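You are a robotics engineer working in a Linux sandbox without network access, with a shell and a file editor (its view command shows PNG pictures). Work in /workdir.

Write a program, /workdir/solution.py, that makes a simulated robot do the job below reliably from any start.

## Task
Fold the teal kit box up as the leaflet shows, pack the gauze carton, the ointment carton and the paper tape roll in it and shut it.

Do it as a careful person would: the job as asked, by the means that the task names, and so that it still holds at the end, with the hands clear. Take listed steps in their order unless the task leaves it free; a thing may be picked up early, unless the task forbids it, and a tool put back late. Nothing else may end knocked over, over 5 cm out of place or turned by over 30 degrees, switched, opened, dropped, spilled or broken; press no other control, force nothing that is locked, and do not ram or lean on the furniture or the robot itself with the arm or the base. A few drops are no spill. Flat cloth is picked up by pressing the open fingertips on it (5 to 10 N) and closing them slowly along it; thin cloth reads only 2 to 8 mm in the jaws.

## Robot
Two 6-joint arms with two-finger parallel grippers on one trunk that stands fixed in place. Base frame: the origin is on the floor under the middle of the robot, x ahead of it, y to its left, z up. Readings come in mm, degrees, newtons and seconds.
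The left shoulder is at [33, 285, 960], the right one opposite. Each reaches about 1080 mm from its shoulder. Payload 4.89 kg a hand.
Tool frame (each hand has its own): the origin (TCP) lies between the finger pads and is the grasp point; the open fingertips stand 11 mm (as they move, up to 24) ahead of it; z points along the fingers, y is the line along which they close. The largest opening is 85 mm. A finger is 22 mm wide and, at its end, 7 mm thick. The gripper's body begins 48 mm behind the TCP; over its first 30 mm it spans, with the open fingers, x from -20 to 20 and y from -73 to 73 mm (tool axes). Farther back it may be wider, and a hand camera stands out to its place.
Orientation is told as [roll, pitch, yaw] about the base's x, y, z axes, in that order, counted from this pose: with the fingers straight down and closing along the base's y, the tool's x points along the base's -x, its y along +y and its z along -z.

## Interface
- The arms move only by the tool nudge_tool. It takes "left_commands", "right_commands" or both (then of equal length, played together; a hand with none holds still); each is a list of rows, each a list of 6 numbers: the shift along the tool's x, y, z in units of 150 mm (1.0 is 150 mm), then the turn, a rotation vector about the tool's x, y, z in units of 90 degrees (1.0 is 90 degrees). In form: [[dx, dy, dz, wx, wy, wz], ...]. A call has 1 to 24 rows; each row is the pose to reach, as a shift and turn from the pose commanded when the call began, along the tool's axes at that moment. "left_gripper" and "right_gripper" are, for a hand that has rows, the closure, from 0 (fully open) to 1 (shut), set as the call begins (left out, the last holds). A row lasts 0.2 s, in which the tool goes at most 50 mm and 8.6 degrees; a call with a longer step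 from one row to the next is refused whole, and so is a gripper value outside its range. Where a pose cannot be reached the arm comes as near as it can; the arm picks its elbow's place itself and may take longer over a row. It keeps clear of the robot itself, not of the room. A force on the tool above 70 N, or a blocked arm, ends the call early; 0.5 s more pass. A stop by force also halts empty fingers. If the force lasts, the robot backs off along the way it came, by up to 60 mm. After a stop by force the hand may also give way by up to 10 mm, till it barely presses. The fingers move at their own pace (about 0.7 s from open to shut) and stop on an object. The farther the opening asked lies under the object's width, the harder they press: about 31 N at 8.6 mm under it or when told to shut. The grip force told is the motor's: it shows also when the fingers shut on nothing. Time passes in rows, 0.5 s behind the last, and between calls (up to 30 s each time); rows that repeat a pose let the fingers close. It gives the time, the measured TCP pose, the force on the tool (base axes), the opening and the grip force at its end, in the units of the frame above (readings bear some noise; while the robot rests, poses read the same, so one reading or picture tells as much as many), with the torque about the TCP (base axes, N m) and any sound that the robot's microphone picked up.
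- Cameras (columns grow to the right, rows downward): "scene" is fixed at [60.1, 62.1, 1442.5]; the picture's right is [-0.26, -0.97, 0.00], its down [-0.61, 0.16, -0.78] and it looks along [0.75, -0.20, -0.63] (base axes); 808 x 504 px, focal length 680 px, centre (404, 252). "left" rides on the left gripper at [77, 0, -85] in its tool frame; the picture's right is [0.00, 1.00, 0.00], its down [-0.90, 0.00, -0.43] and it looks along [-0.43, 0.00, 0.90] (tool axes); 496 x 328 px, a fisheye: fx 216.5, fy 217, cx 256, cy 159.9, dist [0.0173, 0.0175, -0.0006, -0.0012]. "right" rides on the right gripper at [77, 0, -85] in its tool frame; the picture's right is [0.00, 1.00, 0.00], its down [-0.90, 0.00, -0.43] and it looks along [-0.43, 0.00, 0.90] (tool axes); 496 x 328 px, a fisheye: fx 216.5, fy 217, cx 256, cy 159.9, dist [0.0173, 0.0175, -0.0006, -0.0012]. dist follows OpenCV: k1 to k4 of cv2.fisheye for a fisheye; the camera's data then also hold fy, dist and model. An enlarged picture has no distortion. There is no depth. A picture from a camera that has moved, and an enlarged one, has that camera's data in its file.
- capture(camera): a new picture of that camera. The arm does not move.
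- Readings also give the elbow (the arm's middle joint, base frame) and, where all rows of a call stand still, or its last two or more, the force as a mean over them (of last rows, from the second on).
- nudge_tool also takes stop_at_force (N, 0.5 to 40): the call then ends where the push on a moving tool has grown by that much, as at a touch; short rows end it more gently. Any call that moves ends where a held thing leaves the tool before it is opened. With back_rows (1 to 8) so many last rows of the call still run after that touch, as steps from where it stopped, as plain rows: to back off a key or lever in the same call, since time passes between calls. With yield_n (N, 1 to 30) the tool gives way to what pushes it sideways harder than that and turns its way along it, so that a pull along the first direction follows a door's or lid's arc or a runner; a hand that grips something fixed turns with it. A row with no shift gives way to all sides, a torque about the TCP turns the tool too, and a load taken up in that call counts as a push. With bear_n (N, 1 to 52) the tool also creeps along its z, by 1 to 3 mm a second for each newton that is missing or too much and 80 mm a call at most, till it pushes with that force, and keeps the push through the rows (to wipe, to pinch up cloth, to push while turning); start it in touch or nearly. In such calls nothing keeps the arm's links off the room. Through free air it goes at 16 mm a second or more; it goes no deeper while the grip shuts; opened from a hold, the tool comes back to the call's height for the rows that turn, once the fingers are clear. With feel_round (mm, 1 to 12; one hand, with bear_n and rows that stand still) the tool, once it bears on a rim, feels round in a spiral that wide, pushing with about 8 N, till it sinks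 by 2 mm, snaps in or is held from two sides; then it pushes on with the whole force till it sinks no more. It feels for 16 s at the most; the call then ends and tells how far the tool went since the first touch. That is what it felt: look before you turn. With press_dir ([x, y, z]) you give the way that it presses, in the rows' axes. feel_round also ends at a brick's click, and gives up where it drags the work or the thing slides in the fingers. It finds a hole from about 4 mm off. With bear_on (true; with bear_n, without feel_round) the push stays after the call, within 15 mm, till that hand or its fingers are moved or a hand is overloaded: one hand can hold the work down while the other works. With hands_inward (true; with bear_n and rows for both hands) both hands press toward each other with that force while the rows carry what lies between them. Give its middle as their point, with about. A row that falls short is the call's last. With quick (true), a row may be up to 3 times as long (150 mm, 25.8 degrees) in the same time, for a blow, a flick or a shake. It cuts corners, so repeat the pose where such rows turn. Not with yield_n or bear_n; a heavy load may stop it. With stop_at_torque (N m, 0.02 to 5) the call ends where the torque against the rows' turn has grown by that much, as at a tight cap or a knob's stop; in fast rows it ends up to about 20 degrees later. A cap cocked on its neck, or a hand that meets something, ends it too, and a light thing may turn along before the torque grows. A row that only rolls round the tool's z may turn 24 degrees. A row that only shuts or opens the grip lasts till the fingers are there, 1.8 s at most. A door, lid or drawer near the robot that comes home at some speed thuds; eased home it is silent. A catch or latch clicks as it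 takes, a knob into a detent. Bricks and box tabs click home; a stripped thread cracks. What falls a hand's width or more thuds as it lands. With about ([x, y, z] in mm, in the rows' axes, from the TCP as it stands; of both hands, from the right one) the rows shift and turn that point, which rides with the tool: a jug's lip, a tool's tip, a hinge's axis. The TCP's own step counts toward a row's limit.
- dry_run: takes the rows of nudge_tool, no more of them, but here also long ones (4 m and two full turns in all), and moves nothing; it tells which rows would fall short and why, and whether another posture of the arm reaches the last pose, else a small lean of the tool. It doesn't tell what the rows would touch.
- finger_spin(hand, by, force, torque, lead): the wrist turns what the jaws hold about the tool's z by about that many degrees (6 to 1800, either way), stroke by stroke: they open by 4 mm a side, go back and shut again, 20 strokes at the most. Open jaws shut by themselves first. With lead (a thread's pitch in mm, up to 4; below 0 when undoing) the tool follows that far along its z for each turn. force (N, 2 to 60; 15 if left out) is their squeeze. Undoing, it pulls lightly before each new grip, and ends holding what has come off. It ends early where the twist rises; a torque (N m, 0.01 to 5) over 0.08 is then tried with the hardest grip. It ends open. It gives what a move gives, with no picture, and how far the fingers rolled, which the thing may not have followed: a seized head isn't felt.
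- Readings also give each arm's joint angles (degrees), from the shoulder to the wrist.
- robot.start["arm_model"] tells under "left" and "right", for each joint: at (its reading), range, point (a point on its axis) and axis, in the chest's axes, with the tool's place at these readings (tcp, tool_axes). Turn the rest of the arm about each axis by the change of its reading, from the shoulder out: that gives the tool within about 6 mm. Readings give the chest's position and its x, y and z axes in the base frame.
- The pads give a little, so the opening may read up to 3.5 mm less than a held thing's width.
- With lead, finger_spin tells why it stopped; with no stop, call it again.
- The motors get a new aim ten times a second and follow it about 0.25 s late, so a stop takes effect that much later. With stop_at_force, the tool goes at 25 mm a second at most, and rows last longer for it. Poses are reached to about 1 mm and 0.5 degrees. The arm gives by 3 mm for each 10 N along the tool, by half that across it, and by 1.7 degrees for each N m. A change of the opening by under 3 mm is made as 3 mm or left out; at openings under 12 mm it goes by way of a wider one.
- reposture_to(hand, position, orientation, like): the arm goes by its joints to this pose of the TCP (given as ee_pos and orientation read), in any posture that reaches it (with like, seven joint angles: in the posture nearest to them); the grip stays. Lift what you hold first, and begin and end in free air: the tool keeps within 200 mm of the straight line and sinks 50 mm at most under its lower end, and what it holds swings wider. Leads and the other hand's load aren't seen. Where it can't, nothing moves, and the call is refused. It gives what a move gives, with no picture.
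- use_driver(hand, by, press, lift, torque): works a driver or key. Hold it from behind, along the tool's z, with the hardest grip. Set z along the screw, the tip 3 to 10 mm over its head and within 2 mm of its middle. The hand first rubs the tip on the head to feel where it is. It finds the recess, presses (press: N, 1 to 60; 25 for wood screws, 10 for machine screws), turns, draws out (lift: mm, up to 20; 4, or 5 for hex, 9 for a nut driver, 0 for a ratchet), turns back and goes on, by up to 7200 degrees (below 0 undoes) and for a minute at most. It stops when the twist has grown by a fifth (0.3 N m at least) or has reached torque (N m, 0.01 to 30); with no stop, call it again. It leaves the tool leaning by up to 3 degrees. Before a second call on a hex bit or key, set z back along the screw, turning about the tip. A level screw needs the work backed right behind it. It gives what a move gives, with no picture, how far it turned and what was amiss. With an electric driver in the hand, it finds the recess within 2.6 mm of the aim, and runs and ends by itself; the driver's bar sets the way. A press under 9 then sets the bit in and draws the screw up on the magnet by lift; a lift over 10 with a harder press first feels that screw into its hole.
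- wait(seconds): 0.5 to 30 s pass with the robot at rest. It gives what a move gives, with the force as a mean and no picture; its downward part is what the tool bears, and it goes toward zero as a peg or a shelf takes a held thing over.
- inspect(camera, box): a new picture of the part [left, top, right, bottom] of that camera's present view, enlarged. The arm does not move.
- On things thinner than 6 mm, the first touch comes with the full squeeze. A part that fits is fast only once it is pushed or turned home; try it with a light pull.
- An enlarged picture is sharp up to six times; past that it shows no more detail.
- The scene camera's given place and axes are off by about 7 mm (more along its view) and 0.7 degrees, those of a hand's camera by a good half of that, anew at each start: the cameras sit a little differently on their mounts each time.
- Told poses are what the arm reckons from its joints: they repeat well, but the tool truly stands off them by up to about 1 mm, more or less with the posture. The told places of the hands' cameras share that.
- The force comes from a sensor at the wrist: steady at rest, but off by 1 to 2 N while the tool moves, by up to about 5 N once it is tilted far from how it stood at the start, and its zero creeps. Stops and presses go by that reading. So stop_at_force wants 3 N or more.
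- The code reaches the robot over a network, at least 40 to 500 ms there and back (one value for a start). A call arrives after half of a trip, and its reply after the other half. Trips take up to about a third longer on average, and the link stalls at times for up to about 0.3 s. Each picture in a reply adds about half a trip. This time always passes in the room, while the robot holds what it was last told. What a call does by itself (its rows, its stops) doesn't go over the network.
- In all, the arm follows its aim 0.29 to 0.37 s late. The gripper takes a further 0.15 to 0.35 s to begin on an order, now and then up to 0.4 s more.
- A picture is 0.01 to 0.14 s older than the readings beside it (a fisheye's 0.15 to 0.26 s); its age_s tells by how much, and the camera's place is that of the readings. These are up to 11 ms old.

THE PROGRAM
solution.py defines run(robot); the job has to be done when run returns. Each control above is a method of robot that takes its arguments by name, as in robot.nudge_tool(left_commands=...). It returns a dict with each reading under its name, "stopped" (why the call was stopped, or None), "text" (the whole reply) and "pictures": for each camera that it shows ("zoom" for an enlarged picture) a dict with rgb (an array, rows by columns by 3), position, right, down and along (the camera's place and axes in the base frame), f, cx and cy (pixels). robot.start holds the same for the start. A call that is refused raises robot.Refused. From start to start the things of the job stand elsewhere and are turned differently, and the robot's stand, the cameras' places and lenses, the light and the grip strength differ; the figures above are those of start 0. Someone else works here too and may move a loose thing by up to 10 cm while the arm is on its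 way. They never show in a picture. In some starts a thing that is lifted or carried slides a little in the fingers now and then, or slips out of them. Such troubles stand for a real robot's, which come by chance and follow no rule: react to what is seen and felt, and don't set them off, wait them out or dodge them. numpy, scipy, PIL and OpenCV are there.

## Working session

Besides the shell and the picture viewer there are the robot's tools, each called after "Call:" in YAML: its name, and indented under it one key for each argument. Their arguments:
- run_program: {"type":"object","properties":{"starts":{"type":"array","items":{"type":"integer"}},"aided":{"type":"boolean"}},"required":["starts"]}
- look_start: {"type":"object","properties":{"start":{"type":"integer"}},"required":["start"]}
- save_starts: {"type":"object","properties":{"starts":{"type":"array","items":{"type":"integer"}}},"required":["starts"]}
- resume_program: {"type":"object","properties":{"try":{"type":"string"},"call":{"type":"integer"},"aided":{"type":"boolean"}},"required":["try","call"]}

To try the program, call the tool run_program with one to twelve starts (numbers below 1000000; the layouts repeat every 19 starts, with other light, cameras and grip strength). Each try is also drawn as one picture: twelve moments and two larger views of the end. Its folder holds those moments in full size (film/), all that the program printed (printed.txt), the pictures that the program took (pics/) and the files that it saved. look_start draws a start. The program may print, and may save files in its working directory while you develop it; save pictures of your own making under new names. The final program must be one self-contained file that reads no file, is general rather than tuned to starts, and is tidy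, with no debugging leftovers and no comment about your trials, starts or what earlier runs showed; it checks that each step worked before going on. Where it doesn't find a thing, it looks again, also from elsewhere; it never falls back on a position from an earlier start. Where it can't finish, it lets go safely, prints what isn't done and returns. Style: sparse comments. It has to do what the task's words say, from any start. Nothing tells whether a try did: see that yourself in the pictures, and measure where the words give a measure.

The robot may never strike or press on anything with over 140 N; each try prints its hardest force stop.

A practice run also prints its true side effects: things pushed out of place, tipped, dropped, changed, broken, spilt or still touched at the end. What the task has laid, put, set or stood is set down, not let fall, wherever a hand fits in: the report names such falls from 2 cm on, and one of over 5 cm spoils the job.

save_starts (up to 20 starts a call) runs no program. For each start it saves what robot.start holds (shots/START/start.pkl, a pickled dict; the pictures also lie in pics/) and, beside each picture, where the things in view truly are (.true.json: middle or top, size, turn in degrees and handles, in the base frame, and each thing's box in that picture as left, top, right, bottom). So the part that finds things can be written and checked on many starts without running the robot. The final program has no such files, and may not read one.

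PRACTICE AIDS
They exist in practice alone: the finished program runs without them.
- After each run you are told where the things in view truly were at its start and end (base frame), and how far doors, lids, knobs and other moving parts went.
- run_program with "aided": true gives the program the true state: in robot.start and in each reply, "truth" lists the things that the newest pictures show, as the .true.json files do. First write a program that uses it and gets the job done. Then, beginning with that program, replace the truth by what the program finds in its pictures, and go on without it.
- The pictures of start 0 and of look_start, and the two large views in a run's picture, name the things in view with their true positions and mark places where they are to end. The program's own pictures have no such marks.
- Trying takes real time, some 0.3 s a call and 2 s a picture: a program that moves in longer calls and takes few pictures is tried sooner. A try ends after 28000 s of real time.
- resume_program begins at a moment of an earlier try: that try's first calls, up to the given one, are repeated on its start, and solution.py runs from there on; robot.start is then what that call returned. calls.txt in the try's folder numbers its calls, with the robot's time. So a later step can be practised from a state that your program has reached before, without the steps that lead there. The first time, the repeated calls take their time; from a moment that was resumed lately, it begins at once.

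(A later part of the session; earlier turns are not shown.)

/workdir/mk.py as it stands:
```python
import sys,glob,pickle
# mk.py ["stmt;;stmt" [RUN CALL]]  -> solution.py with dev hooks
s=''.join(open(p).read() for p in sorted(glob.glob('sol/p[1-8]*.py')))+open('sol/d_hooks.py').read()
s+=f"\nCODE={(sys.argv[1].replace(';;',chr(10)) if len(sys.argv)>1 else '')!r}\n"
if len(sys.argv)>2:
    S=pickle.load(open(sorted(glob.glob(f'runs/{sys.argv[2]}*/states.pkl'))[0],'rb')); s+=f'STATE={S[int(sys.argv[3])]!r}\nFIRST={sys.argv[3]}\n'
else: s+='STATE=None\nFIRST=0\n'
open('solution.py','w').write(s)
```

```bash
cd /workdir && cat sol/p1_geom.py sol/p5_rig.py
```

```text
"""Folds the kit box up from its blank, packs it and shuts it.

Card can only be lifted from below, so the blank is worked with one side over the table's front edge.
Box axes: x toward that edge, y toward the lid, z up from the table; they are left-handed where the
blank lies the other way round. Lengths are in mm, angles in degrees, poses are 4 x 4 matrices.
"""
import contextlib
import itertools
import re

import cv2
import numpy as np
from scipy.spatial.transform import Rotation

X, Y, Z = np.eye(3)
DOWN = np.diag([-1.0, 1.0, -1.0])
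HANDS = ('left', 'right')
OTHER = {'left': 'right', 'right': 'left'}


class Failed(Exception):
    """A step could not be done."""


class NoWay(Failed):
    """No motion was found; nothing has moved."""


# ---------------------------------------------------------------- geometry

def rot(vector):
    return cv2.Rodrigues(np.radians(np.asarray(vector, float)))[0]


def rotvec(R):
    return np.degrees(Rotation.from_matrix(R).as_rotvec())


def frame(R=np.eye(3), p=(0, 0, 0)):
    T = np.eye(4)
    T[:3, :3], T[:3, 3] = R, p
    return T


def apply(T, points):
    return np.asarray(points, float) @ T[:3, :3].T + T[:3, 3]


def shifted(T, by):
    return frame(T[:3, :3], T[:3, 3] + by)


def heading(v):
    return np.degrees(np.arctan2(v[1], v[0]))


def wrap(angle, period=360):
    return (angle + period / 2) % period - period / 2


def unit(v):
    return v / np.maximum(np.linalg.norm(v, axis=-1, keepdims=True), 1e-9)


def grid(*axes):
    return np.array(list(itertools.product(*axes)), float)


def span(first, last, step):
    return np.linspace(first, last, max(2, int(np.ceil(abs(last - first) / step)) + 1))


def blend(A, B, t):
    R = A[:3, :3] @ rot(t * rotvec(A[:3, :3].T @ B[:3, :3]))
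    return frame(R, A[:3, 3] + t * (B[:3, 3] - A[:3, 3]))


def gap(A, B):
    """Distance and angle between two poses."""
    cos = (np.trace(A[:3, :3].T @ B[:3, :3]) - 1) / 2
    return np.linalg.norm(A[:3, 3] - B[:3, 3]), np.degrees(np.arccos(np.clip(cos, -1, 1)))


def block(T, low, high):
    """An obstacle: the pose of its middle and its half sizes."""
    low, high = np.asarray(low, float), np.asarray(high, float)
    return T @ frame(p=(low + high) / 2), (high - low) / 2


# ---------------------------------------------------------------- the box

SKIN = 1.4  # half the card's thickness


def strip(y0, y1, x0, x1=None):
    x1 = x1 or x0
    return [(-x0, y0), (x0, y0), (x1, y1), (-x1, y1)]


def lay_out():
    """Panel name: (parent, outline in the flat blank, whose first edge is the crease)."""
    panels = {
        'base': (None, strip(-74, 74, 91.5)),
        'front': ('base', strip(-74, -122, 91.5)),
        'top': ('front', strip(-122, -129, 88)),
        'inner': ('top', strip(-129, -174, 88, 86)),
        'back': ('base', strip(74, 122, 91.5)),
        'lid': ('back', strip(122, 260, 87.2)),
        'flap': ('lid', strip(260, 300, 82, 71)),
    }
    for side, sign in (('near', 1), ('far', -1)):
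        for name, parent, outline in (
                ('side', 'base', [(91.5, -70.7), (91.5, 70.7), (139.5, 70.7), (139.5, -70.7)]),
                ('front ear', side + ' side', [(94, -70.7), (137.5, -70.7), (137.5, -110), (128, -130), (94, -130)]),
                ('back ear', side + ' side', [(95, 70.7), (137.6, 70.7), (137.6, 106), (128, 126), (95, 126)]),
                ('wing', 'lid', [(87.2, 254), (87.2, 128.5), (96, 131.5), (104, 138), (115, 151), (127, 171),
                                 (127, 237.5)])):
            panels[f'{side} {name}'] = (parent, [(sign * x, y) for x, y in outline])
    return panels


class Panel:
    def __init__(self, parent, outline):
        self.parent = parent
        self.corners = np.c_[np.array(outline, float), np.zeros(len(outline))]
        self.ends = np.roll(self.corners, -1, axis=0)
        normals = np.cross(unit(self.ends - self.corners), Z)
        self.normals = normals * np.sign(np.sum(normals * (self.corners - self.corners.mean(0)), 1))[:, None]
        self.limits = np.sum(self.normals * self.corners, 1)
        self.out = -self.normals[0]
        self.axis = np.cross(self.out, Z)
        self.length = np.ptp(self.corners @ self.out)
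        self.low, self.high = self.corners.min(0) - SKIN * Z, self.corners.max(0) + SKIN * Z

    def holds(self, points, rim=0.0):
        return (points @ self.normals.T - self.limits).max(-1) < rim

    def bent(self, angle):
        R = rot(angle * self.axis)
        return frame(R, self.corners[0] - R @ self.corners[0])


PANELS = {name: Panel(*data) for name, data in lay_out().items()}
NAMES = list(PANELS)


def family(name):
    """A panel and all that hang on it."""
    return [name] + [n for child in NAMES if PANELS[child].parent == name for n in family(child)]


def panel_frame(name, angles):
    """From flat coordinates to box axes."""
    panel = PANELS[name]
    return panel_frame(panel.parent, angles) @ panel.bent(angles.get(name, 0.0)) if panel.parent else frame(p=SKIN * Z)


def card(angles, names=NAMES):
    """Panels as obstacles, in box axes."""
    return [block(panel_frame(n, angles), PANELS[n].low, PANELS[n].high) for n in names]


def moved_blocks(T, blocks):
    return [(T @ pose, half) for pose, half in blocks]


class Box:
    def __init__(self, T, angles=None):
        self.T = T
        self.angles = dict.fromkeys(NAMES[1:], 0.0) | (angles or {})
        self.frames = {name: T @ panel_frame(name, self.angles) for name in NAMES}

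    def moved(self, shift=(0, 0, 0), yaw=0.0, angles=None):
        return Box(frame(rot(yaw * Z) @ self.T[:3, :3], self.T[:3, 3] + shift), self.angles | (angles or {}))

    def mirrored(self):
        """The same box with its x reversed, so that near and far change names."""
        swap = {'near': 'far', 'far': 'near'}
        return Box(self.T @ np.diag([-1, 1, 1, 1]),
                   {' '.join(swap.get(word, word) for word in name.split()): a for name, a in self.angles.items()})

    def corners(self, names=NAMES):
        return np.vstack([apply(self.frames[n], PANELS[n].corners) for n in names])


def in_room(T, poses):
    """Tool poses given in the axes T, which may be mirrored, as poses in the room."""
    return T @ np.asarray(poses) @ np.diag([1, np.sign(np.linalg.det(T)), 1, 1])


# ---------------------------------------------------------------- moving

def rest_pose(hand, blocks):
    """A high pose, as far out of the scene camera's way as the room allows."""
    poses = chain(hand, np.array([(pan, -22.0, 104, 82, 90, 0) for pan in (-20, -10, 0, 10)]))[0]
    return poses[np.minimum(Posture(hand, poses, WIDEST).room(blocks), 60).argmax()]


class Slipped(Failed):
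    """A held thing left the fingers."""


class Rig:
    """The robot's controls, in poses of the room."""

    def __init__(self, robot):
        self.robot, self.reading = robot, robot.start
        self.aim = {h: self.pose(h) for h in HANDS}
        self.target = dict(self.aim)
        self.opening = {h: min(self.width(h), WIDEST) for h in HANDS}
        self.load = {h: () for h in HANDS}
        self.heard, self.trail = '', []
        self.errors = {camera: np.zeros(6) for camera in ('scene', *HANDS)}
        self.first_pose = dict(self.aim)
        self.first_view = {c: self.view(c, robot.start['pictures'].get(c) or robot.capture(camera=c)['pictures'][c])
                           for c in self.errors}

    def pose(self, hand):
        R = Rotation.from_euler('xyz', self.reading[hand + '_orientation'], degrees=True).as_matrix()
        return frame(R @ DOWN, self.reading[hand + '_ee_pos'])

    def force(self, hand):
        return np.array(self.reading[hand + '_force'], float)

    def width(self, hand):
        return self.reading[hand + '_grip_width']

    def holds(self, hand):
        return self.reading[hand + '_grip_force'] > 5

    def note(self, reply):
        self.reading = reply
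        self.heard += ' '.join(line for line in reply['text'].splitlines() if line.startswith('heard'))
        return reply

    def wait(self, seconds):
        self.note(self.robot.wait(seconds=seconds))

    def view(self, camera, picture):
        arms = [Posture(h, self.pose(h), min(self.width(h), WIDEST), self.load[h]) for h in HANDS]
        balls = np.vstack([np.c_[arm.balls, arm.radii + 3] for arm in arms])
        return View(camera, picture, self.pose(camera)[:3, :3] if camera in HANDS else np.eye(3), self.errors, balls)

    def look(self, camera, points=None):
        """A picture; with points, enlarged on them, or None where they are out of sight."""
        if points is None:
            return self.view(camera, self.robot.capture(camera=camera)['pictures'][camera])
        lens = self.first_view[camera]
        if camera in HANDS:
            points = apply(self.first_pose[camera] @ np.linalg.inv(self.pose(camera)), points)
        pixels = lens.project(points)
        pixels = pixels[lens.inside(pixels)]
        if len(pixels) < 4:
            return None
        size = lens.size
        middle, half = (pixels.max(0) + pixels.min(0)) / 2, np.ptp(pixels, axis=0) / 2 + 12
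        if (half > 0.36 * size).any():
            return self.look(camera)
        half = size * max((half / size).max(), 0.125)
        middle = np.clip(middle, half, size - half)
        reply = self.robot.inspect(camera=camera, box=[int(v) for v in (*(middle - half), *(middle + half))])
        return self.view(camera, reply['pictures']['zoom'])

    def rows(self, keys, step, turn):
        """Key poses of both hands, filled in so that no step is too long, each with its key's number."""
        rows, last = [], self.aim
        for number, key in enumerate(keys):
            count = max(1, *(int(np.ceil(np.max(np.divide(gap(last[h], key[h]), (step, turn))))) for h in HANDS))
            rows += [(number, {h: blend(last[h], key[h], (k + 1) / count) for h in HANDS}) for k in range(count)]
            last = key
        return rows

    def move(self, paths, step=10.0, turn=6.0, rest=0, grip=None, most=36.0, **options):
        """Takes the hands through their poses together, with no more than the most force; a hand without a path
        keeps its target. Tells whether it ended at a touch."""
        paths = {h: np.reshape(paths.get(h, self.target[h]), (-1, 4, 4)) for h in HANDS}
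        keys = [{h: p[min(k, len(p) - 1)] for h, p in paths.items()} for k in range(max(map(len, paths.values())) + rest)]
        self.target = dict(keys[-1])
        passed = [dict(self.aim)]
        self.trail.append((passed, {h: self.opening[h] for h in grip or ()}))
        self.opening.update(grip or {})
        grips = {h + '_gripper': float(1 - opening / WIDEST) for h, opening in (grip or {}).items()}
        rows, stops = self.rows(keys, step, turn), 0
        while rows:
            part, rows = rows[:24], rows[24:]
            commands = {}
            for h in HANDS:
                steps = [np.linalg.inv(self.aim[h]) @ row[h] for _, row in part]
                commands[h + '_commands'] = [[*(S[:3, 3] / 150), *(rotvec(S[:3, :3]) / 90)] for S in steps]
            stop = self.note(self.robot.nudge_tool(**commands, **grips, **options))['stopped']
            self.aim, grips = dict(part[-1][1]), {}
            if not stop:
                passed += [row for _, row in part]
                if max(np.linalg.norm(self.force(h)) for h in HANDS) > most:
                    self.target = dict(self.aim)
                    raise Failed('a hand met something hard')
                continue
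            done = min(int(re.search(r'row (\d+)|$', stop).group(1) or 1), len(part))
            self.aim = {h: self.pose(h) for h in HANDS}
            off = [sum(sum(gap(row[h], self.aim[h])) for h in HANDS) for _, row in part[:done]]
            passed += [row for _, row in part[:np.argmin(off)]]
            stops += 1
            if 'left the tool' in stop and not any(map(len, self.load.values())) and stops < 5:
                rows = self.rows(keys[part[done - 1][0]:], step, turn)
                continue
            self.target = dict(self.aim)
            if 'as was asked' in stop:
                return True
            raise (Slipped if 'left the tool' in stop else Failed)(stop.split(';')[0])
        return False

    def draw_back(self):
        """Undoes all moves since the empty hands were last in free air; a held thing goes back to its place."""
        trail = self.trail[::-1]
        try:
            for passed, openings in trail:
                self.move({h: [row[h] for row in passed[::-1]] for h in HANDS}, step=25, turn=8, rest=1, most=np.inf)
                for hand, opening in openings.items():
                    self.load[hand] = self.load[hand] if opening <= self.opening[hand] else ()
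                    self.grip(hand, opening)
        finally:
            self.trail = []

    def grip(self, hand, opening):
        if abs(opening - self.opening[hand]) > 0.5:
            self.move({}, rest=4, grip={hand: opening})

    def settle(self, hands=HANDS):
        """In free air: the measured pose is what has been commanded."""
        for hand in hands:
            self.aim[hand] = self.pose(hand)
            distance, angle = gap(self.aim[hand], self.target[hand])
            if distance > 20 or angle > 6:
                self.target[hand] = self.aim[hand]
                raise Failed(f'the {hand} hand did not get to its place')

    def posture(self, hand, poses=None):
        return Posture(hand, self.target[hand] if poses is None else poses, self.opening[hand], self.load[hand])

    def route(self, hand, start, goal, other, blocks):
        """A path from pose to pose, straight or by the joints, that keeps clear of the blocks and the other arm."""
        other = self.posture(OTHER[hand], other)

        def room(poses):
            arm = self.posture(hand, poses)
            return np.minimum(np.minimum(arm.room(blocks), arm.own_room()),
                              ball_gaps(arm.balls, arm.radii, other.balls, other.radii) - 10)

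        first, last = room(np.array([start, goal]))
        for poses in trial_paths(hand, start, goal) if last > -3 else ():
            away = np.linalg.norm(poses[:, None, :3, 3] - [start[:3, 3], goal[:3, 3]], axis=-1)
            if (room(poses) >= np.minimum(22, ([first - 4, last - 4] + 0.15 * away).min(1))).all():
                return thinned(poses)
        return None

    def travel(self, goals, blocks, openings=None, step=48):
        """Brings the hands to their goals, one after the other; one that is in the way goes to rest first."""
        empty = not any(map(len, self.load.values()))
        for hand, opening in (openings or {}).items():
            self.grip(hand, min(opening, self.opening[hand]))
        for hand in HANDS:
            idle, other = hand not in goals, OTHER[hand]
            if idle and other in goals:
                arms = self.posture(hand), self.posture(other, goals[other])
                if ball_gaps(arms[0].balls, arms[0].radii, arms[1].balls, arms[1].radii) < 130:
                    goals = goals | {hand: rest_pose(hand, blocks)}
        goals = [(h, T) for h, T in goals.items() if max(gap(self.target[h], T)) > 0.5]
        asides = [[]] + [[(h, rest_pose(h, blocks))] for h in HANDS]
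        asides += [asides[1] + asides[2], asides[2] + asides[1]]
        named = dict(goals)
        for aside, order in itertools.product(asides, itertools.permutations(goals)):
            poses, legs = dict(self.target), []
            for hand, goal in aside + list(order):
                path = self.route(hand, poses[hand], goal, poses[OTHER[hand]], blocks)
                if path is None:
                    break
                poses[hand] = goal
                legs.append((hand, path))
            else:
                for hand, path in legs:
                    self.trail = [] if empty else self.trail
                    self.move({hand: path}, step=step, turn=8.4, rest=2)
                    self.settle([hand])
                for hand, opening in (openings or {}).items():
                    self.grip(hand, opening)
                self.trail = [] if empty else self.trail
                return
        raise NoWay(f"no free way for the {' and '.join(named)} hand")


def trial_paths(hand, start, goal):
    """Paths within the joints' ranges, the plainest first."""
    ends = joints(hand, np.array([start, goal]))
    low, high = np.minimum(JOINT_LOW, ends.min(0)) - 2, np.maximum(JOINT_HIGH, ends.max(0)) + 2
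    count = int(np.max(np.divide(gap(start, goal), (12, 3)))) + 2
    straight = np.array([blend(start, goal, t) for t in np.linspace(0, 1, count)])
    q = joints(hand, straight)
    if ((q > low) & (q < high)).all() and np.abs(np.diff(q, axis=0)).max() < 8:
        yield straight[1:]
    random = np.random.default_rng(0)
    lifts = sorted(itertools.product((0, 50, 110, 190), repeat=2), key=sum)
    for k in range(120):
        up = lifts[k] if k < len(lifts) else lifts[random.integers(len(lifts))]
        lifted = joints(hand, np.array([shifted(start, up[0] * Z), shifted(goal, up[1] * Z)]))
        lifted[:, 2] = np.maximum(lifted[:, 2], np.minimum(ends[:, 2], 15))
        via = [] if k < len(lifts) else [lifted.mean(0) + random.normal([0, -10, -5, -10, 0, 0], 15)]
        stations = np.array([ends[0], lifted[0], *via, lifted[1], ends[1]])
        if ((stations > low) & (stations < high)).all():
            yield chain(hand, np.vstack([
                np.linspace(a, b, int(np.max(np.abs(b - a) * [1, 1, 1, 0.6, 0.6, 0.3]) / 1.5) + 2)[1:]
                for a, b in zip(stations, stations[1:])]))[0]


def thinned(poses):
    """As few of the poses as keep each step within one row."""
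    kept = [poses[0]]
    for pose, following in zip(poses, poses[1:]):
        distance, angle = gap(kept[-1], following)
        if distance > 42 or angle > 8:
            kept.append(pose)
    return np.array(kept + [poses[-1]])
```

```bash
cd /workdir && cat sol/p6_ways.py
```

```text
# ---------------------------------------------------------------- choosing among ways to do a move

NEVER = 1e3


def strain(room, comfort):
    return np.where(room < 0, NEVER, 10 * np.clip(1 - room / comfort, 0, 1) ** 2)


class Ways:
    """Ways for one hand to do a move. Make turns a choice into the stages of a path, in the work's axes;
    the last entry of a choice is its cost. The gripper keeps off the blocks; its pads may meet the touched.
    In so many last poses, the work rides along."""

    def __init__(self, make, choices, blocks=(), touched=(), opening=0.0, load=(), riding=0):
        self.make, self.opening, self.load, self.blocks = make, opening, load, list(blocks)
        paths = np.array([np.concatenate(make(*choice[:-1])) for choice in choices])
        grip = np.array([*gripper_balls(opening), *load])
        balls = carried(paths[:, :paths.shape[1] - riding], grip)
        costs = (np.array([choice[-1] for choice in choices], float)
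                 + strain(clearance(balls, grip[:, 3], blocks).min(1), 6) / 2
                 + strain(clearance(balls[..., PADS:, :], grip[PADS:, 3], touched).min(1), 10) / 2)
        good = np.flatnonzero(costs < NEVER / 2)
        self.choices, self.costs = [choices[k][:-1] for k in good], costs[good]
        ends = np.cumsum([len(stage) for stage in make(*choices[0][:-1])]) - 1
        self.paths = paths[good][:, np.union1d(ends, np.linspace(0, ends[-1], 7).round().astype(int))]

    def rated(self, hand, T, walls, keep):
        """The best of them for this hand: their costs, their choices, and the arm's balls on the way."""
        poses = in_room(T, self.paths)
        q = joints(hand, poses)
        slack = np.minimum(q - JOINT_LOW, JOINT_HIGH - q).min((1, 2), initial=NEVER)
        costs = self.costs + strain(slack, 20) + NEVER * (np.abs(np.diff(q[..., 5])) > 150).any(1)
        tall = [b for b in moved_blocks(T, self.blocks) if b[0][2, 3] > T[2, 3] + 70]
        left, good = [k for k in np.argsort(costs) if costs[k] < NEVER], []
        while left and len(good) < keep / 2:
            batch, left = left[:keep], left[keep:]
            arm = Posture(hand, poses[batch], self.opening, self.load)
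            costs[batch] += (strain(arm.own_room().min(1), 40) + strain(arm.room(walls).min(1), 25)
                             + strain(arm.room(tall, arm.gripper).min(1), 25))
            good += [k for k in batch if costs[k] < NEVER]
        good.sort(key=costs.__getitem__)
        arm = Posture(hand, poses[good], self.opening, self.load)
        return costs[good], [self.choices[k] for k in good], arm.balls[:, :, PADS - 2:], arm.radii[PADS - 2:]


def choose(T, walls, worker, helper=None, hands=HANDS, keep=80):
    """The cost of the easiest way to do a move, the working hand, and the choices for it and the helping hand."""
    best = (NEVER, None, None, None)
    for hand in hands:
        costs, choices, balls, radii = worker.rated(hand, T, walls, keep)
        if not choices or costs[0] >= best[0]:
            continue
        if helper is None:
            idle = Posture(OTHER[hand], rest_pose(OTHER[hand], walls), WIDEST)
            other_costs, other_choices, others, other_radii = np.zeros(1), [None], idle.balls[None, None], idle.radii + 12
        else:
            other_costs, other_choices, others, other_radii = helper.rated(OTHER[hand], T, walls, 3 * keep)
        for cost, choice, arm in zip(costs, choices, balls):
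            count = np.searchsorted(other_costs, best[0] - cost - 0.3)
            if count == 0:
                break
            gaps = np.full(count, 500.0)
            for pose in arm:
                near = np.flatnonzero(gaps > 0)
                gaps[near] = np.minimum(gaps[near], ball_gaps(pose, radii, others[near], other_radii).min(1))
            totals = cost + other_costs[:count] + strain(gaps - 4, 30)
            if totals.min() < best[0]:
                best = (totals.min(), hand, choice, other_choices[totals.argmin()])
    return best


# ---------------------------------------------------------------- the moves, in box axes

EDGE = 46.0  # where the table's edge runs under the box
TABLE_TOP = [block(np.eye(4), (-600, -900, -30), (EDGE, 900, 0))]
WALL_TOP = 50.8
PRELOAD = 5.0  # a finger that is sent this far into the card presses with about 15 N
FINGER = grid((-11, 11), (-7, 7), np.arange(-30, 0.1))  # the edges of the shut fingers, from the middle of their tip
SPINS = range(0, 360, 30)


def tilt(spin, lean_x=0.0, lean_y=0.0):
    """Fingers down, the camera to -x at spin 0; the wrist leans toward +x and +y."""
    return rot([-lean_y, lean_x, 0]) @ rot(spin * Z) @ DOWN


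def tool(point, R, anchor=(0, 0, 24)):
    return frame(R, np.asarray(point, float) - R @ anchor)


def standing(point, R):
    """Shut fingers that stand on a level face at this point."""
    return tool(np.asarray(point, float) - (FINGER @ R[2]).min() * Z, R)


def touching(name, angles, R, spot):
    """Shut fingers that touch a panel's outer face, their tip behind this spot of it."""
    F = panel_frame(name, angles)
    points = FINGER @ R.T @ F[:3, :3]
    reach = points[PANELS[name].holds(points + spot), 2].max()
    return tool(apply(F, spot - (SKIN + reach) * Z), R)


def raised(pose, height):
    return frame(pose[:3, :3], [*pose[:2, 3], height])


def swept(angles, name, last):
    """All panels as obstacles, one of them on its way to this angle."""
    still = [n for n in NAMES if n not in family(name)]
    return card(angles, still) + [b for a in span(angles[name], last, 30) for b in card(angles | {name: a}, family(name))]


def beside(angles, name):
    """The table and the panels that stay still while this one is folded."""
    return TABLE_TOP + card(angles, [n for n in NAMES if n not in family(name) + [PANELS[name].parent]])


def leans(most, step=10):
    steps = np.arange(-most, most + 1, step)
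    return [(x, y) for x in steps for y in steps if np.hypot(x, y) <= most + 1]


def press_ways(spots, blocks, most=30, strokes=(np.eye(4),)):
    """A shut finger comes down on one of the spots (x, y, z, cost), and may drag the card by these motions.
    Stages: above, touching, dragging."""
    def make(x, y, z, spin, lean_x, lean_y):
        pose = standing((x, y, z), tilt(spin, lean_x, lean_y))
        return [raised(pose, 115)], [pose], [stroke @ pose for stroke in strokes]

    choices = [(x, y, z, spin, *lean, cost + np.hypot(*lean) / 20)
               for x, y, z, cost in spots for spin in SPINS for lean in leans(most, most / 2)]
    level = spots[0][2]
    tall = [b for b in blocks if b[0][2, 3] + np.abs(b[0][2, :3]) @ b[1] > level + 6]
    return Ways(make, choices, tall, TABLE_TOP, riding=len(strokes))


def look_ways(target, distance, most=30):
    """The hand's camera gets the target into the clear part of its picture."""
    def make(spin, lean_x, lean_y):
        return [[tool(target, tilt(spin, lean_x, lean_y), np.array([77, 0, -85]) + distance * unit(np.array([-0.1, 0, 1])))]]

    return Ways(make, [(spin, *lean, np.hypot(*lean) / 20) for spin in SPINS for lean in leans(most, most / 2)])


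def on_card(*spots):
    return [(x, y, 2 * SKIN, cost) for x, y, cost in spots]


def flip_ways(angles, name, bend, y):
    """A finger takes a side or a wing from below and folds it over. Stages: above, in, up, back, out."""
    panel = PANELS[name]
    out = panel.out
    flat = angles[name] < 45
    first = angles[name] - 18 if not flat else -12 if out[0] > 0 else np.degrees(np.arcsin(29 / panel.length))
    spot = panel.corners[0] * X + (panel.length - 12) * out + y * Y

    def make(spin, lean, sideways):
        def at(angle):
            R = rot(out[0] * (lean - np.interp(angle, (75, 165), (0, 25))) * Y) @ tilt(spin, 0, sideways)
            return touching(name, angles | {name: angle}, R, spot)

        start, back = at(first), [at(a) for a in span(bend - 10, 55, 20)]
        outside = shifted(start, (38 if flat else 8) * out)
        return ([raised(outside, 115)], [outside], [start], [at(a) for a in span(first, bend, 12)[1:]], back,
                [raised(back[-1], 115)])

    usual = 45 if out[0] > 0 else 35
    choices = [(spin, lean, sideways, abs(wrap(spin, 180)) / 25 + abs(lean - usual) / 5 + abs(sideways) / 20)
               for spin in SPINS for lean in (usual - 8, usual, usual + 8) for sideways in (-30, -15, 0, 15, 30)]
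    return Ways(make, choices, beside(angles, name))


def seesaw_ways(angles, name, bend, y):
    """Both open fingertips rock the blank over the table's edge, so that its far side rises.
    Stages: above, down on the card, tilted, flat again, out."""
    pivot, anchor = EDGE * X, (0, 0, tip_lead(WIDEST))

    def make(spin, sideways):
        R = tilt(spin, 0, sideways)
        corner = 11 * np.sin(np.radians(abs(sideways)))

        def rocked(angle, depth):
            on = tool((EDGE - 13, y, 2 * SKIN + corner), R, anchor)
            return shifted(frame(rot(angle * Y), pivot) @ frame(p=-pivot) @ on, -depth * Z)

        return ([rocked(0, -90)], [rocked(0, -25), rocked(0, 3)],
                [rocked(7, 3), rocked(14, 3)], [rocked(7, 4), rocked(-2, 8)], [rocked(0, -20), rocked(0, -100)])

    choices = [(spin, sideways, abs(sideways) / 8) for spin in (90, 270) for sideways in (-20, -10, 0, 10, 20)]
    tall = [b for b in swept(angles, name, bend) if b[0][2, 3] > 8]
    return Ways(make, choices, tall, opening=WIDEST)


def ear_ways(angles, name, bend):
    """An upright finger sweeps an ear round into the tray. That tilts the side outward, so on its way out
    the finger presses the ear down. Stages as for a side."""
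    panel = PANELS[name]
    x, y = np.sign(panel.corners[0, :2])

    def make(spin, lean_x, lean_y):
        R = tilt(spin, lean_x, lean_y)

        def at(angle):
            return touching(name, angles | {name: angle}, R, np.array([102 * x, 108 * y, 0]))

        first = angles[name] - 25
        start, back = at(first), [at(a) for a in span(bend - 10, 60, 20)]
        on_top = tool((62 * x, 68.5 * y, 45.5 + 9 * abs(R[0, 2])), R)
        return ([raised(start, 115)], [start], [start], [at(a) for a in span(first, bend, 15)[1:]], back,
                [raised(back[-1], 95), raised(on_top, 95), shifted(on_top, 8 * Z), *[on_top] * 4, raised(on_top, 115)])

    choices = [(spin, *lean, np.hypot(*lean) / 12) for spin in SPINS for lean in leans(20)]
    return Ways(make, choices, beside(angles, name), card(angles, [panel.parent]))


def lift_ways(angles, name, bend):
    """A finger that lies nearly level lifts a wall or the flap by its overhanging end. Stages as for a side."""
    panel = PANELS[name]
    spot = np.array([64, 284, 0]) if name == 'flap' else np.array([76, 74 * panel.out[1], 0]) + 26 * panel.out

    def make(spin, lean, sideways):
        def at(angle):
            return touching(name, angles | {name: angle}, rot(sideways * Z) @ tilt(spin, lean), spot)

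        start, back = at(min(angles[name], 60) - 16), [at(a) for a in span(bend - 10, 10, 20)]
        outside, off = shifted(start, 60 * X), shifted(back[-1], 70 * X)
        return ([raised(outside, 115)], [outside], [start], [at(a) for a in span(angles[name] - 10, bend, 12)], back,
                [off, raised(off, 115)])

    beside_wing = name == 'back'
    choices = [(spin, lean, turn, (spin == 0) + abs(lean - 64) / 5 + abs(turn) / 8)
               for spin in (0, 180) for lean in (52, 60, 68, 76) for turn in (-24, -12, 0, 12, 24)
               if not beside_wing or (lean >= 60 and turn <= 0)]
    return Ways(make, choices, beside(angles, name))


def lower_ways(angles):
    """A finger lays the raised lid flat again. Stages: above, down."""
    def make(spin, lean_x, lean_y):
        way = [standing(apply(panel_frame('lid', {'back': a}), (0, 220, SKIN)), tilt(spin, lean_x, lean_y))
               for a in np.linspace(angles['back'] + angles['lid'] + 15, 0, 8)]
        return [shifted(way[0], 40 * Z)], way

    choices = [(spin, *lean, np.hypot(*lean) / 20) for spin in SPINS for lean in leans(30, 15) if lean[1] <= 0]
    return Ways(make, choices, card(angles, ['near side', 'far side']))


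ROLL_OPENING = 40.0
# Opening, y and height while the inner wall goes down. A fingertip that has to slide down a slope would curl.
ROLL_ARC = ((40, -58.5, 48), (40, -58.5, 39), (36, -60.5, 33), (31, -63, 27), (27, -64.5, 19), (27, -64, 7),
            (18, -67.5, 7), (0, -70.5, 7))


def roll_ways(angles):
    """One finger of the half open gripper pushes the front wall up and its inner wall over and down, the other
    backs the wall. A wall that is bent over already is taken between both. Stages: above, up and over, down, out."""
    front, top, inner = (angles[name] for name in family('front'))
    states = [(a, top, inner) for a in np.linspace(np.clip(front - 14, 25, 60), 90, 6)]
    states += [(90, 0.7 * a, 0.3 * a) for a in range(10, 81, 10) if a > top + inner]

    def make(spin, lean_x):
        def at(y, z, lean=0.0, off=0):
            return tool((0, y, z + 11 * np.sin(np.radians(abs(lean_x)))), rot(lean * X) @ tilt(spin, lean_x),
                        (0, off if spin == 0 else -off, tip_lead(ROLL_OPENING)))

        def pushing(state):
            spot = (0, np.interp(sum(state), (30, 90), (-144, -163)), -SKIN)
            _, y, z = apply(panel_frame('inner', dict(zip(family('front'), state))), spot)
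            return at(y, z, np.interp(sum(state), (90, 170), (35, 0)), ROLL_OPENING / 2 + 7)

        down = [at(y, z) for _, y, z in ROLL_ARC]
        if top + inner < 45:
            over = [pushing(state) for state in states]
            outside = shifted(over[0], -40 * Y)
        else:
            down[0] = at(-57.5, 42)
            over = [PANELS['front'].bent(a - 90) @ at(-77, 42, np.clip(a - 42, 0, 24), -ROLL_OPENING / 2)
                    for a in np.linspace(min(front, 60), 90, 6)]
            outside = shifted(over[0], -40 * over[0][:3, 2])
        return [raised(outside, 130)], [outside, *over], down, [at(-69, 7), at(-69, 90)]

    choices = [(spin, lean, abs(lean) / 4) for spin in (0, 180) for lean in (-20, -10, 0, 10, 20)]
    return Ways(make, choices, beside(angles, 'front'), opening=ROLL_OPENING)


FRONT_FINGER = grid((-11, 11), (0,), np.arange(-30, 0.1, 2))
FRONT_FINGER = np.vstack([FRONT_FINGER + d * Y for d in (-3.5, 3.5)])


def shut_ways(angles):
    """From the near side, one finger of the open gripper swings the lid over, while the other comes to lie
    behind the back wall and keeps it upright. Stages: above, in, up, over, flap in, down, home, out."""
    def make(spin, lean, turn):
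        side = 1 if spin == 180 else -1
        tip = np.array([0, 46 * side, tip_lead(WIDEST)])

        def at(wall, lid, x, roll, behind=None):
            R = rot(-roll * X) @ rot(turn * Z) @ tilt(spin, lean)
            F = panel_frame('lid', {'back': wall, 'lid': lid})
            pusher, backer = ((FRONT_FINGER - d * tip * Y) @ R.T + x * X for d in (0, 2))
            point = apply(F, [x, 122, -SKIN - (pusher[pusher[:, 0] < 88.6] @ F[:3, 2]).max()])
            along = 80
            if behind is not None:
                along = (75.4 + behind - backer[backer[:, 0] < 92, 1].min() - point[1]) / F[1, 1]
            return tool(point + along * F[:3, 1], R, tip)

        def rising(total):
            return at(0.62 * total, 0.38 * total, np.interp(total, (20, 70), (74, 70)), np.interp(total, (0, 90), (20, 45)))

        def lowering(lid, behind=0):
            return at(90, lid, 70, min(45, 105 - lid), behind)

        start = at(-3, 0, 74, 20)
        outside = shifted(start, 60 * X)
        return ([raised(outside, 115)], [outside, start], [rising(t) for t in range(0, 121, 8)],
                [rising(128), rising(136), lowering(52, 4), lowering(56, 1), lowering(62)],
                [lowering(a) for a in (61, 60, 66, 72, 78)], [lowering(a) for a in range(80, 93, 2)],
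                [shifted(lowering(92), 70 * Z)])

    choices = [(spin, lean, turn, (spin == 0) + abs(lean - 60) / 2 + abs(turn) / 2)
               for spin in (0, 180) for lean in (55, 60, 65) for turn in (0,)]
    return Ways(make, choices, TABLE_TOP + card(angles, ['near side']), opening=WIDEST)


def guide_ways(angles):
    """A shut finger holds the tray by the top of its front wall and guides the flap in behind it.
    Stages: above, holding, leaning back, upright again, out."""
    def make(x, spin, lean_x):
        def at(lean, y=-63, up=0):
            R = rot(lean * X) @ tilt(spin, lean_x)
            height = WALL_TOP + (75.4 + y) * np.tan(np.radians(lean)) + 7 * np.sin(np.radians(abs(lean_x)))
            return tool((x, y, height + up), R, (-11, 0, 24))

        return ([at(5, up=60)], [at(5)], [at(15), at(30), at(40)], [at(20), at(5)], [at(5, -72, 6), at(5, -110, 60)])

    choices = [(x, 90, lean, abs(x) / 10 + abs(lean) / 3) for x in (-20, 0) for lean in (-20, -10, 0, 10)]
    raised_lid = [b for total in (90, 104) for b in card(angles | {'back': 0.62 * total, 'lid': 0.38 * total}, family('lid'))]
    return Ways(make, choices, raised_lid)


def carry_ways(motions):
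    """The gripper takes the tray by its front wall and slides it by these motions. Stages: above, down, along."""
    def make(spin, lean):
        pose = standing((0, -70.5, 15), tilt(spin, lean))
        return [raised(pose, 115)], [pose], [motion @ pose for motion in motions]

    return Ways(make, [(spin, lean, abs(lean) / 6) for spin in (0, 180) for lean in (-30, -15, 0, 15, 30)], opening=35)


def push_ways(distance):
    """A finger pushes the shut box onto the table. Stages: above, down, along, off."""
    def make(spin, lean):
        R = tilt(spin, lean)
        pose = shifted(standing((93, 0, 14), R), -(FINGER @ R[0]).min() * X)
        outside = shifted(pose, 15 * X)
        return [raised(outside, 115)], [outside], [shifted(pose, -distance * X)], [shifted(outside, -distance * X)]

    return Ways(make, [(spin, lean, abs(lean - 10) / 10) for spin in (0, 90, 180, 270) for lean in (5, 15, 30)])


class Grasp:
    """How an item is held: across its width or its length, the fingers leaning about the line they close along."""

    def __init__(self, name, turn, lean):
        length, width, self.height = SIZES[name]
        self.name, self.turn, self.lean = name, turn, lean
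        self.width = length if turn else width
        lead = tip_lead(self.width)
        sin, cos = np.sin(np.radians(abs(lean))), np.cos(np.radians(lean))
        self.tool = tool((0, 0, 3 + 7 * cos + 11 * sin), tilt(0, lean), (0, 0, lead - 7))
        balls = item_balls(name)
        self.load = np.c_[apply(np.linalg.inv(frame(rot(turn * Z)) @ self.tool), balls[:, :3]), balls[:, 3]]

    def ways(self, places, blocks, opening, load=()):
        """To the item at one of the places (x, y, z, yaw, cost), in the item's own axes.
        Stages: a pose that has it in view, down, up."""
        def make(x, y, z, yaw):
            pose = frame(rot((yaw + self.turn) * Z), (x, y, z)) @ self.tool
            above = shifted(pose, (75 - z) * Z)
            return ([above if len(load) else shifted(pose, 35 * Z - 70 * pose[:3, 2])],
                    [shifted(pose, 40 * Z), shifted(pose, 20 * Z), pose], [above])

        return Ways(make, places, blocks, opening=opening, load=load)

    def taking(self, blocks):
        """The jaws turn a carton that lies askew between them."""
        askew = {GAUZE: (0, -12, 12), OINTMENT: (0, -15, 15, -30, 30, -42, 42), TAPE: range(0, 180, 20)}[self.name]
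        places = [(0, 0, 0, yaw + half, 0 if self.name == TAPE else abs(yaw) / 3) for yaw in askew for half in (0, 180)]
        return self.ways(places, blocks, WIDEST if self.name != TAPE else 75.0)

    def putting(self, places, blocks):
        return self.ways(places, blocks, self.width + 8, self.load)


def grasps(name):
    return [Grasp(name, turn, lean) for lean in (0, -15, 15, -30, 30, -42, 42, -52, 52)
            for turn in ((0, 90) if name == GAUZE else (0,))]
```

```bash
cd /workdir && python mk.py "$(cat /tmp/code.txt)" 043_start2 282 && echo ok && ls runs | tail -8
```

```text
ok
040_start1
041_start1
042_start1
043_start1
043_start12
043_start2
043_start4
043_start9
```

Call:
resume_program:
  try: "043_start2"
  call: 282
  aided: true

```text
start 2: the program ran to its end; ended at 793 s after 48 calls; force stops 0; side effects: w kit inner is still touched; picture: runs/044_start2/film.png
truly, at the start (base frame, mm): teal kit box middle [619.0, 316.0, 741.0], turned -83.0 degrees; gauze carton middle [994.0, 304.0, 751.0], turned 133.0 degrees; teal kit box inside top [621.0, 316.0, 743.0], turned -83.0 degrees; ointment carton middle [920.0, 549.0, 750.0], turned -51.0 degrees; paper tape roll middle [391.0, 340.0, 749.0], turned 145.0 degrees; teal kit box left front ear middle [505.0, 418.0, 741.0], turned to -0.0 degrees (shut 90.0, open 0.0); teal kit box right front ear middle [534.0, 189.0, 741.0], turned to -0.0 degrees (shut 90.0, open 0.0); teal kit box right side middle [633.0, 201.0, 741.0], turned to 0.0 degrees (shut 90.0, open 0.0); leaflet middle [640.0, 646.0, 873.0], turned 1.0 degrees; teal kit box inner wall middle [468.0, 297.0, 741.0], turned to 0.0 degrees (shut 90.0, open 0.0); teal kit box wall top middle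 [494.0, 300.0, 741.0], turned to -0.0 degrees (shut 90.0, open 0.0); teal kit box left side middle [604.0, 431.0, 741.0], turned to 0.0 degrees (shut 90.0, open 0.0); teal kit box front wall middle [521.0, 303.0, 741.0], turned to -0.0 degrees (shut 90.0, open 0.0); teal kit box right back ear middle [730.0, 214.0, 741.0], turned to 0.0 degrees (shut 90.0, open 0.0)
truly, at the end (base frame, mm): teal kit box middle [623.0, 242.0, 741.0], turned -90.0 degrees; gauze carton middle [994.0, 304.0, 751.0], turned 133.0 degrees; teal kit box inside top [625.0, 242.0, 743.0], turned -90.0 degrees; ointment carton middle [920.0, 549.0, 750.0], turned -51.0 degrees; paper tape roll middle [348.0, 515.0, 749.0], turned 175.0 degrees; teal kit box inner wall middle [532.0, 242.0, 808.0], turned to 1.4 degrees (shut 90.0, open 0.0); teal kit box wall top middle [522.0, 242.0, 783.0], turned to 57.4 degrees (shut 90.0, open 0.0); teal kit box front wall middle [535.0, 242.0, 761.0], turned to 53.4 degrees (shut 90.0, open 0.0); teal kit box right front ear middle [553.0, 179.0, 766.0], turned to 89.6 degrees (shut 90.0, open 0.0); teal kit box right back ear middle [690.0, 177.0, 766.0], turned to 99.7 degrees (shut 90.0, open 0.0); teal kit box left back ear middle [692.0, 307.0, 765.0], turned to 92.9 degrees (shut 90.0, open 0.0); teal kit box left front ear middle [552.0, 304.0, 765.0], turned to 89.6 degrees (shut 90.0, open 0.0); teal kit box back wall middle [721.0, 243.0, 742.0], turned to 0.0 degrees (shut 90.0, open 0.0); teal kit box left side middle [623.0, 334.0, 766.0], turned to 90.1 degrees (shut 90.0, open 0.0); teal kit box right side middle [624.0, 150.0, 766.0], turned to 88.1 degrees (shut 90.0, open 0.0); teal kit box lid middle [814.0, 243.0, 742.0], turned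 to -0.0 degrees (shut 90.0, open 0.0)
truly, parts that move: teal kit box left front ear turns from 90 (shut) to 0 (open) degrees: -0 at the start, -59.8 to 152.4 on the way, 89.6 at the end; teal kit box right front ear turns from 90 (shut) to 0 (open) degrees: -0 at the start, -30.7 to 163.6 on the way, 89.6 at the end; teal kit box right side turns from 90 (shut) to 0 (open) degrees: 0 at the start, 0 to 147.3 on the way, 88.1 at the end; teal kit box inner wall turns from 90 (shut) to 0 (open) degrees: 0 at the start, 0 to 12.8 on the way, 1.4 at the end; teal kit box wall top turns from 90 (shut) to 0 (open) degrees: -0 at the start, -0 to 97.3 on the way, 57.4 at the end; teal kit box left side turns from 90 (shut) to 0 (open) degrees: 0 at the start, 0 to 155.7 on the way, 90.1 at the end; teal kit box front wall turns from 90 (shut) to 0 (open) degrees: -0 at the start, -0 to 90.7 on the way, 53.4 at the end; teal kit box right back ear turns from 90 (shut) to 0 (open) degrees: 0 at the start, -30.6 to 166.6 on the way, 99.7 at the end
```

```bash
cd /workdir && cat runs/044_start2/log.txt | cut -c1-200; ls runs/044_start2/pics | tail -22 | tr '\n' ' '; cat mont.py
```

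```text
#285 roll_over
   plan r[180,20] l[0,42,3,150,0,30]
 291 see -48,-40,-0.3 err [0.1 0.1] -0.4 0.91/514 sd0.2
 w 293 front42 top0 inner-0 nfe98 ffe90 l[1,43,21]F[2,0,0]w0/27 box [ 0. -0.] 0
 w 295 front42 top0 inner-0 nfe98 ffe90 l[1,43,6]F[2,-1,7]w0/28 box [ 0. -0.] 0
 w 297 front42 top0 inner-0 nfe98 ffe90 l[1,43,6]F[2,-2,11]w0/27 box [0. 1.] 0
 w 299 front42 top0 inner-0 nfe98 ffe90 l[1,43,6]F[2,-3,14]w0/27 box [0. 1.] 0
 w 301 front42 top0 inner-0 nfe98 ffe90 r[0,-198,22]F[2,2,2]w40/0 box [0. 1.] 0
 w 304 front91 top46 inner13 nfe98 ffe95 r[0,-61,68]F[-3,1,6]w42/1 box [0. 1.] 0
 w 306 front91 top59 inner11 nfe98 ffe92 r[0,-57,56]F[-2,3,6]w43/2 box [0. 1.] 0
 w 308 front90 top68 inner8 nfe98 ffe91 r[-1,-58,47]F[-2,1,6]w42/1 box [0. 1.] 0
 w 310 front91 top70 inner7 nfe98 ffe94 r[-2,-60,42]F[-3,2,8]w39/3 box [0. 1.] 0
 w 312 front91 top77 inner6 nfe98 ffe95 r[-1,-63,35]F[-2,-2,6]w36/9 box [0. 1.] 0
 w 314 front91 top82 inner5 nfe98 ffe96 r[-2,-64,32]F[-2,-4,17]w33/16 box [0. 1.] 0
 w 316 front90 top96 inner6 nfe96 ffe90 r[-4,-64,22]F[-7,-5,18]w36/13 box [0. 1.] 0
 w 318 front88 top97 inner8 nfe91 ffe90 r[-4,-65,21]F[-10,4,16]w36/13 box [0. 1.] 0
 w 320 front87 top97 inner9 nfe89 ffe89 r[-4,-66,21]F[-8,8,15]w37/13 box [0. 1.] 0
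 w 322 front87 top97 inner10 nfe89 ffe89 r[-4,-66,20]F[-7,5,16]w37/12 box [1. 1.] 0
  STOP 323 stopped in row 8 (right hand): the held thing left the tool; the comma
 w 325 front53 top57 inner1 nfe90 ffe90 r[0,-69,92]F[-1,1,0]w30/0 box [1. 1.] 0
 w 327 front53 top57 inner1 nfe90 ffe90 l[0,42,93]F[2,0,0]w0/27 box [1. 1.] 0
 330 see -47,-39,0.3 err [0.6 0.5] 0.2 0.86/443 sd0.4 front=53(53) top=41(57) inner=23(1)
# 330 end {'front': 53, 'top': 57, 'inner': 1, 'back': 0, 'lid': 0, 'ns': 88, 'nfe': 90, 'nbe': 100, 'fs': 90, 'ffe': 90, 'fbe': 93}
358_zoom.json 358_zoom.png 360_zoom.json 360_zoom.png 362_zoom.json 362_zoom.png 364_zoom.json 364_zoom.png 366_zoom.json 366_zoom.png 368_zoom.json 368_zoom.png 371_zoom.json 371_zoom.png 373_zoom.json 373_zoom.png 374_zoom.json 374_zoom.png 375_left.json 375_left.png 376_zoom.json 376_zoom.png import sys,cv2,glob,numpy as np
# usage: mont.py run cols width idx...   (idx of files in pics/, or 'f' for film)
run=sorted(glob.glob(f'runs/{sys.argv[1]}*'))[0]; cols=int(sys.argv[2]); w=int(sys.argv[3]); sel=sys.argv[4:]
fs=sorted(glob.glob(run+'/pics/*.png'))
if sel and sel[0]=='f': fs=sorted(glob.glob(run+'/film/*.png')); sel=sel[1:]
elif sel and sel[0] in('zoom','left','right','scene'): fs=[f for f in fs if sel[0] in f.split('/')[-1]]; sel=sel[1:]
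if sel:
    out=[]
    for s in sel:
        out+= fs[slice(*[int(x) if x else None for x in s.split(':')])] if ':' in s else [fs[int(s)]]
    fs=out
I=[]
for f in fs:
    im=cv2.imread(f); im=cv2.resize(im,(w,int(w*.63)),interpolation=cv2.INTER_AREA)
    im=(255*(im/255.)**0.7).astype(np.uint8)
    cv2.putText(im,f.split('/')[-1][:-4],(4,14),0,.5,(0,255,255),1); I.append(im)
while len(I)%cols: I.append(I[0]*0)
cv2.imwrite('/tmp/a.png',np.vstack([np.hstack(I[k:k+cols]) for k in range(0,len(I),cols)]))
```

```bash
cd /workdir && ls runs/044_start2/pics | wc -l; python mont.py 044_start2 4 480 -20:-3
```

```text
54
```

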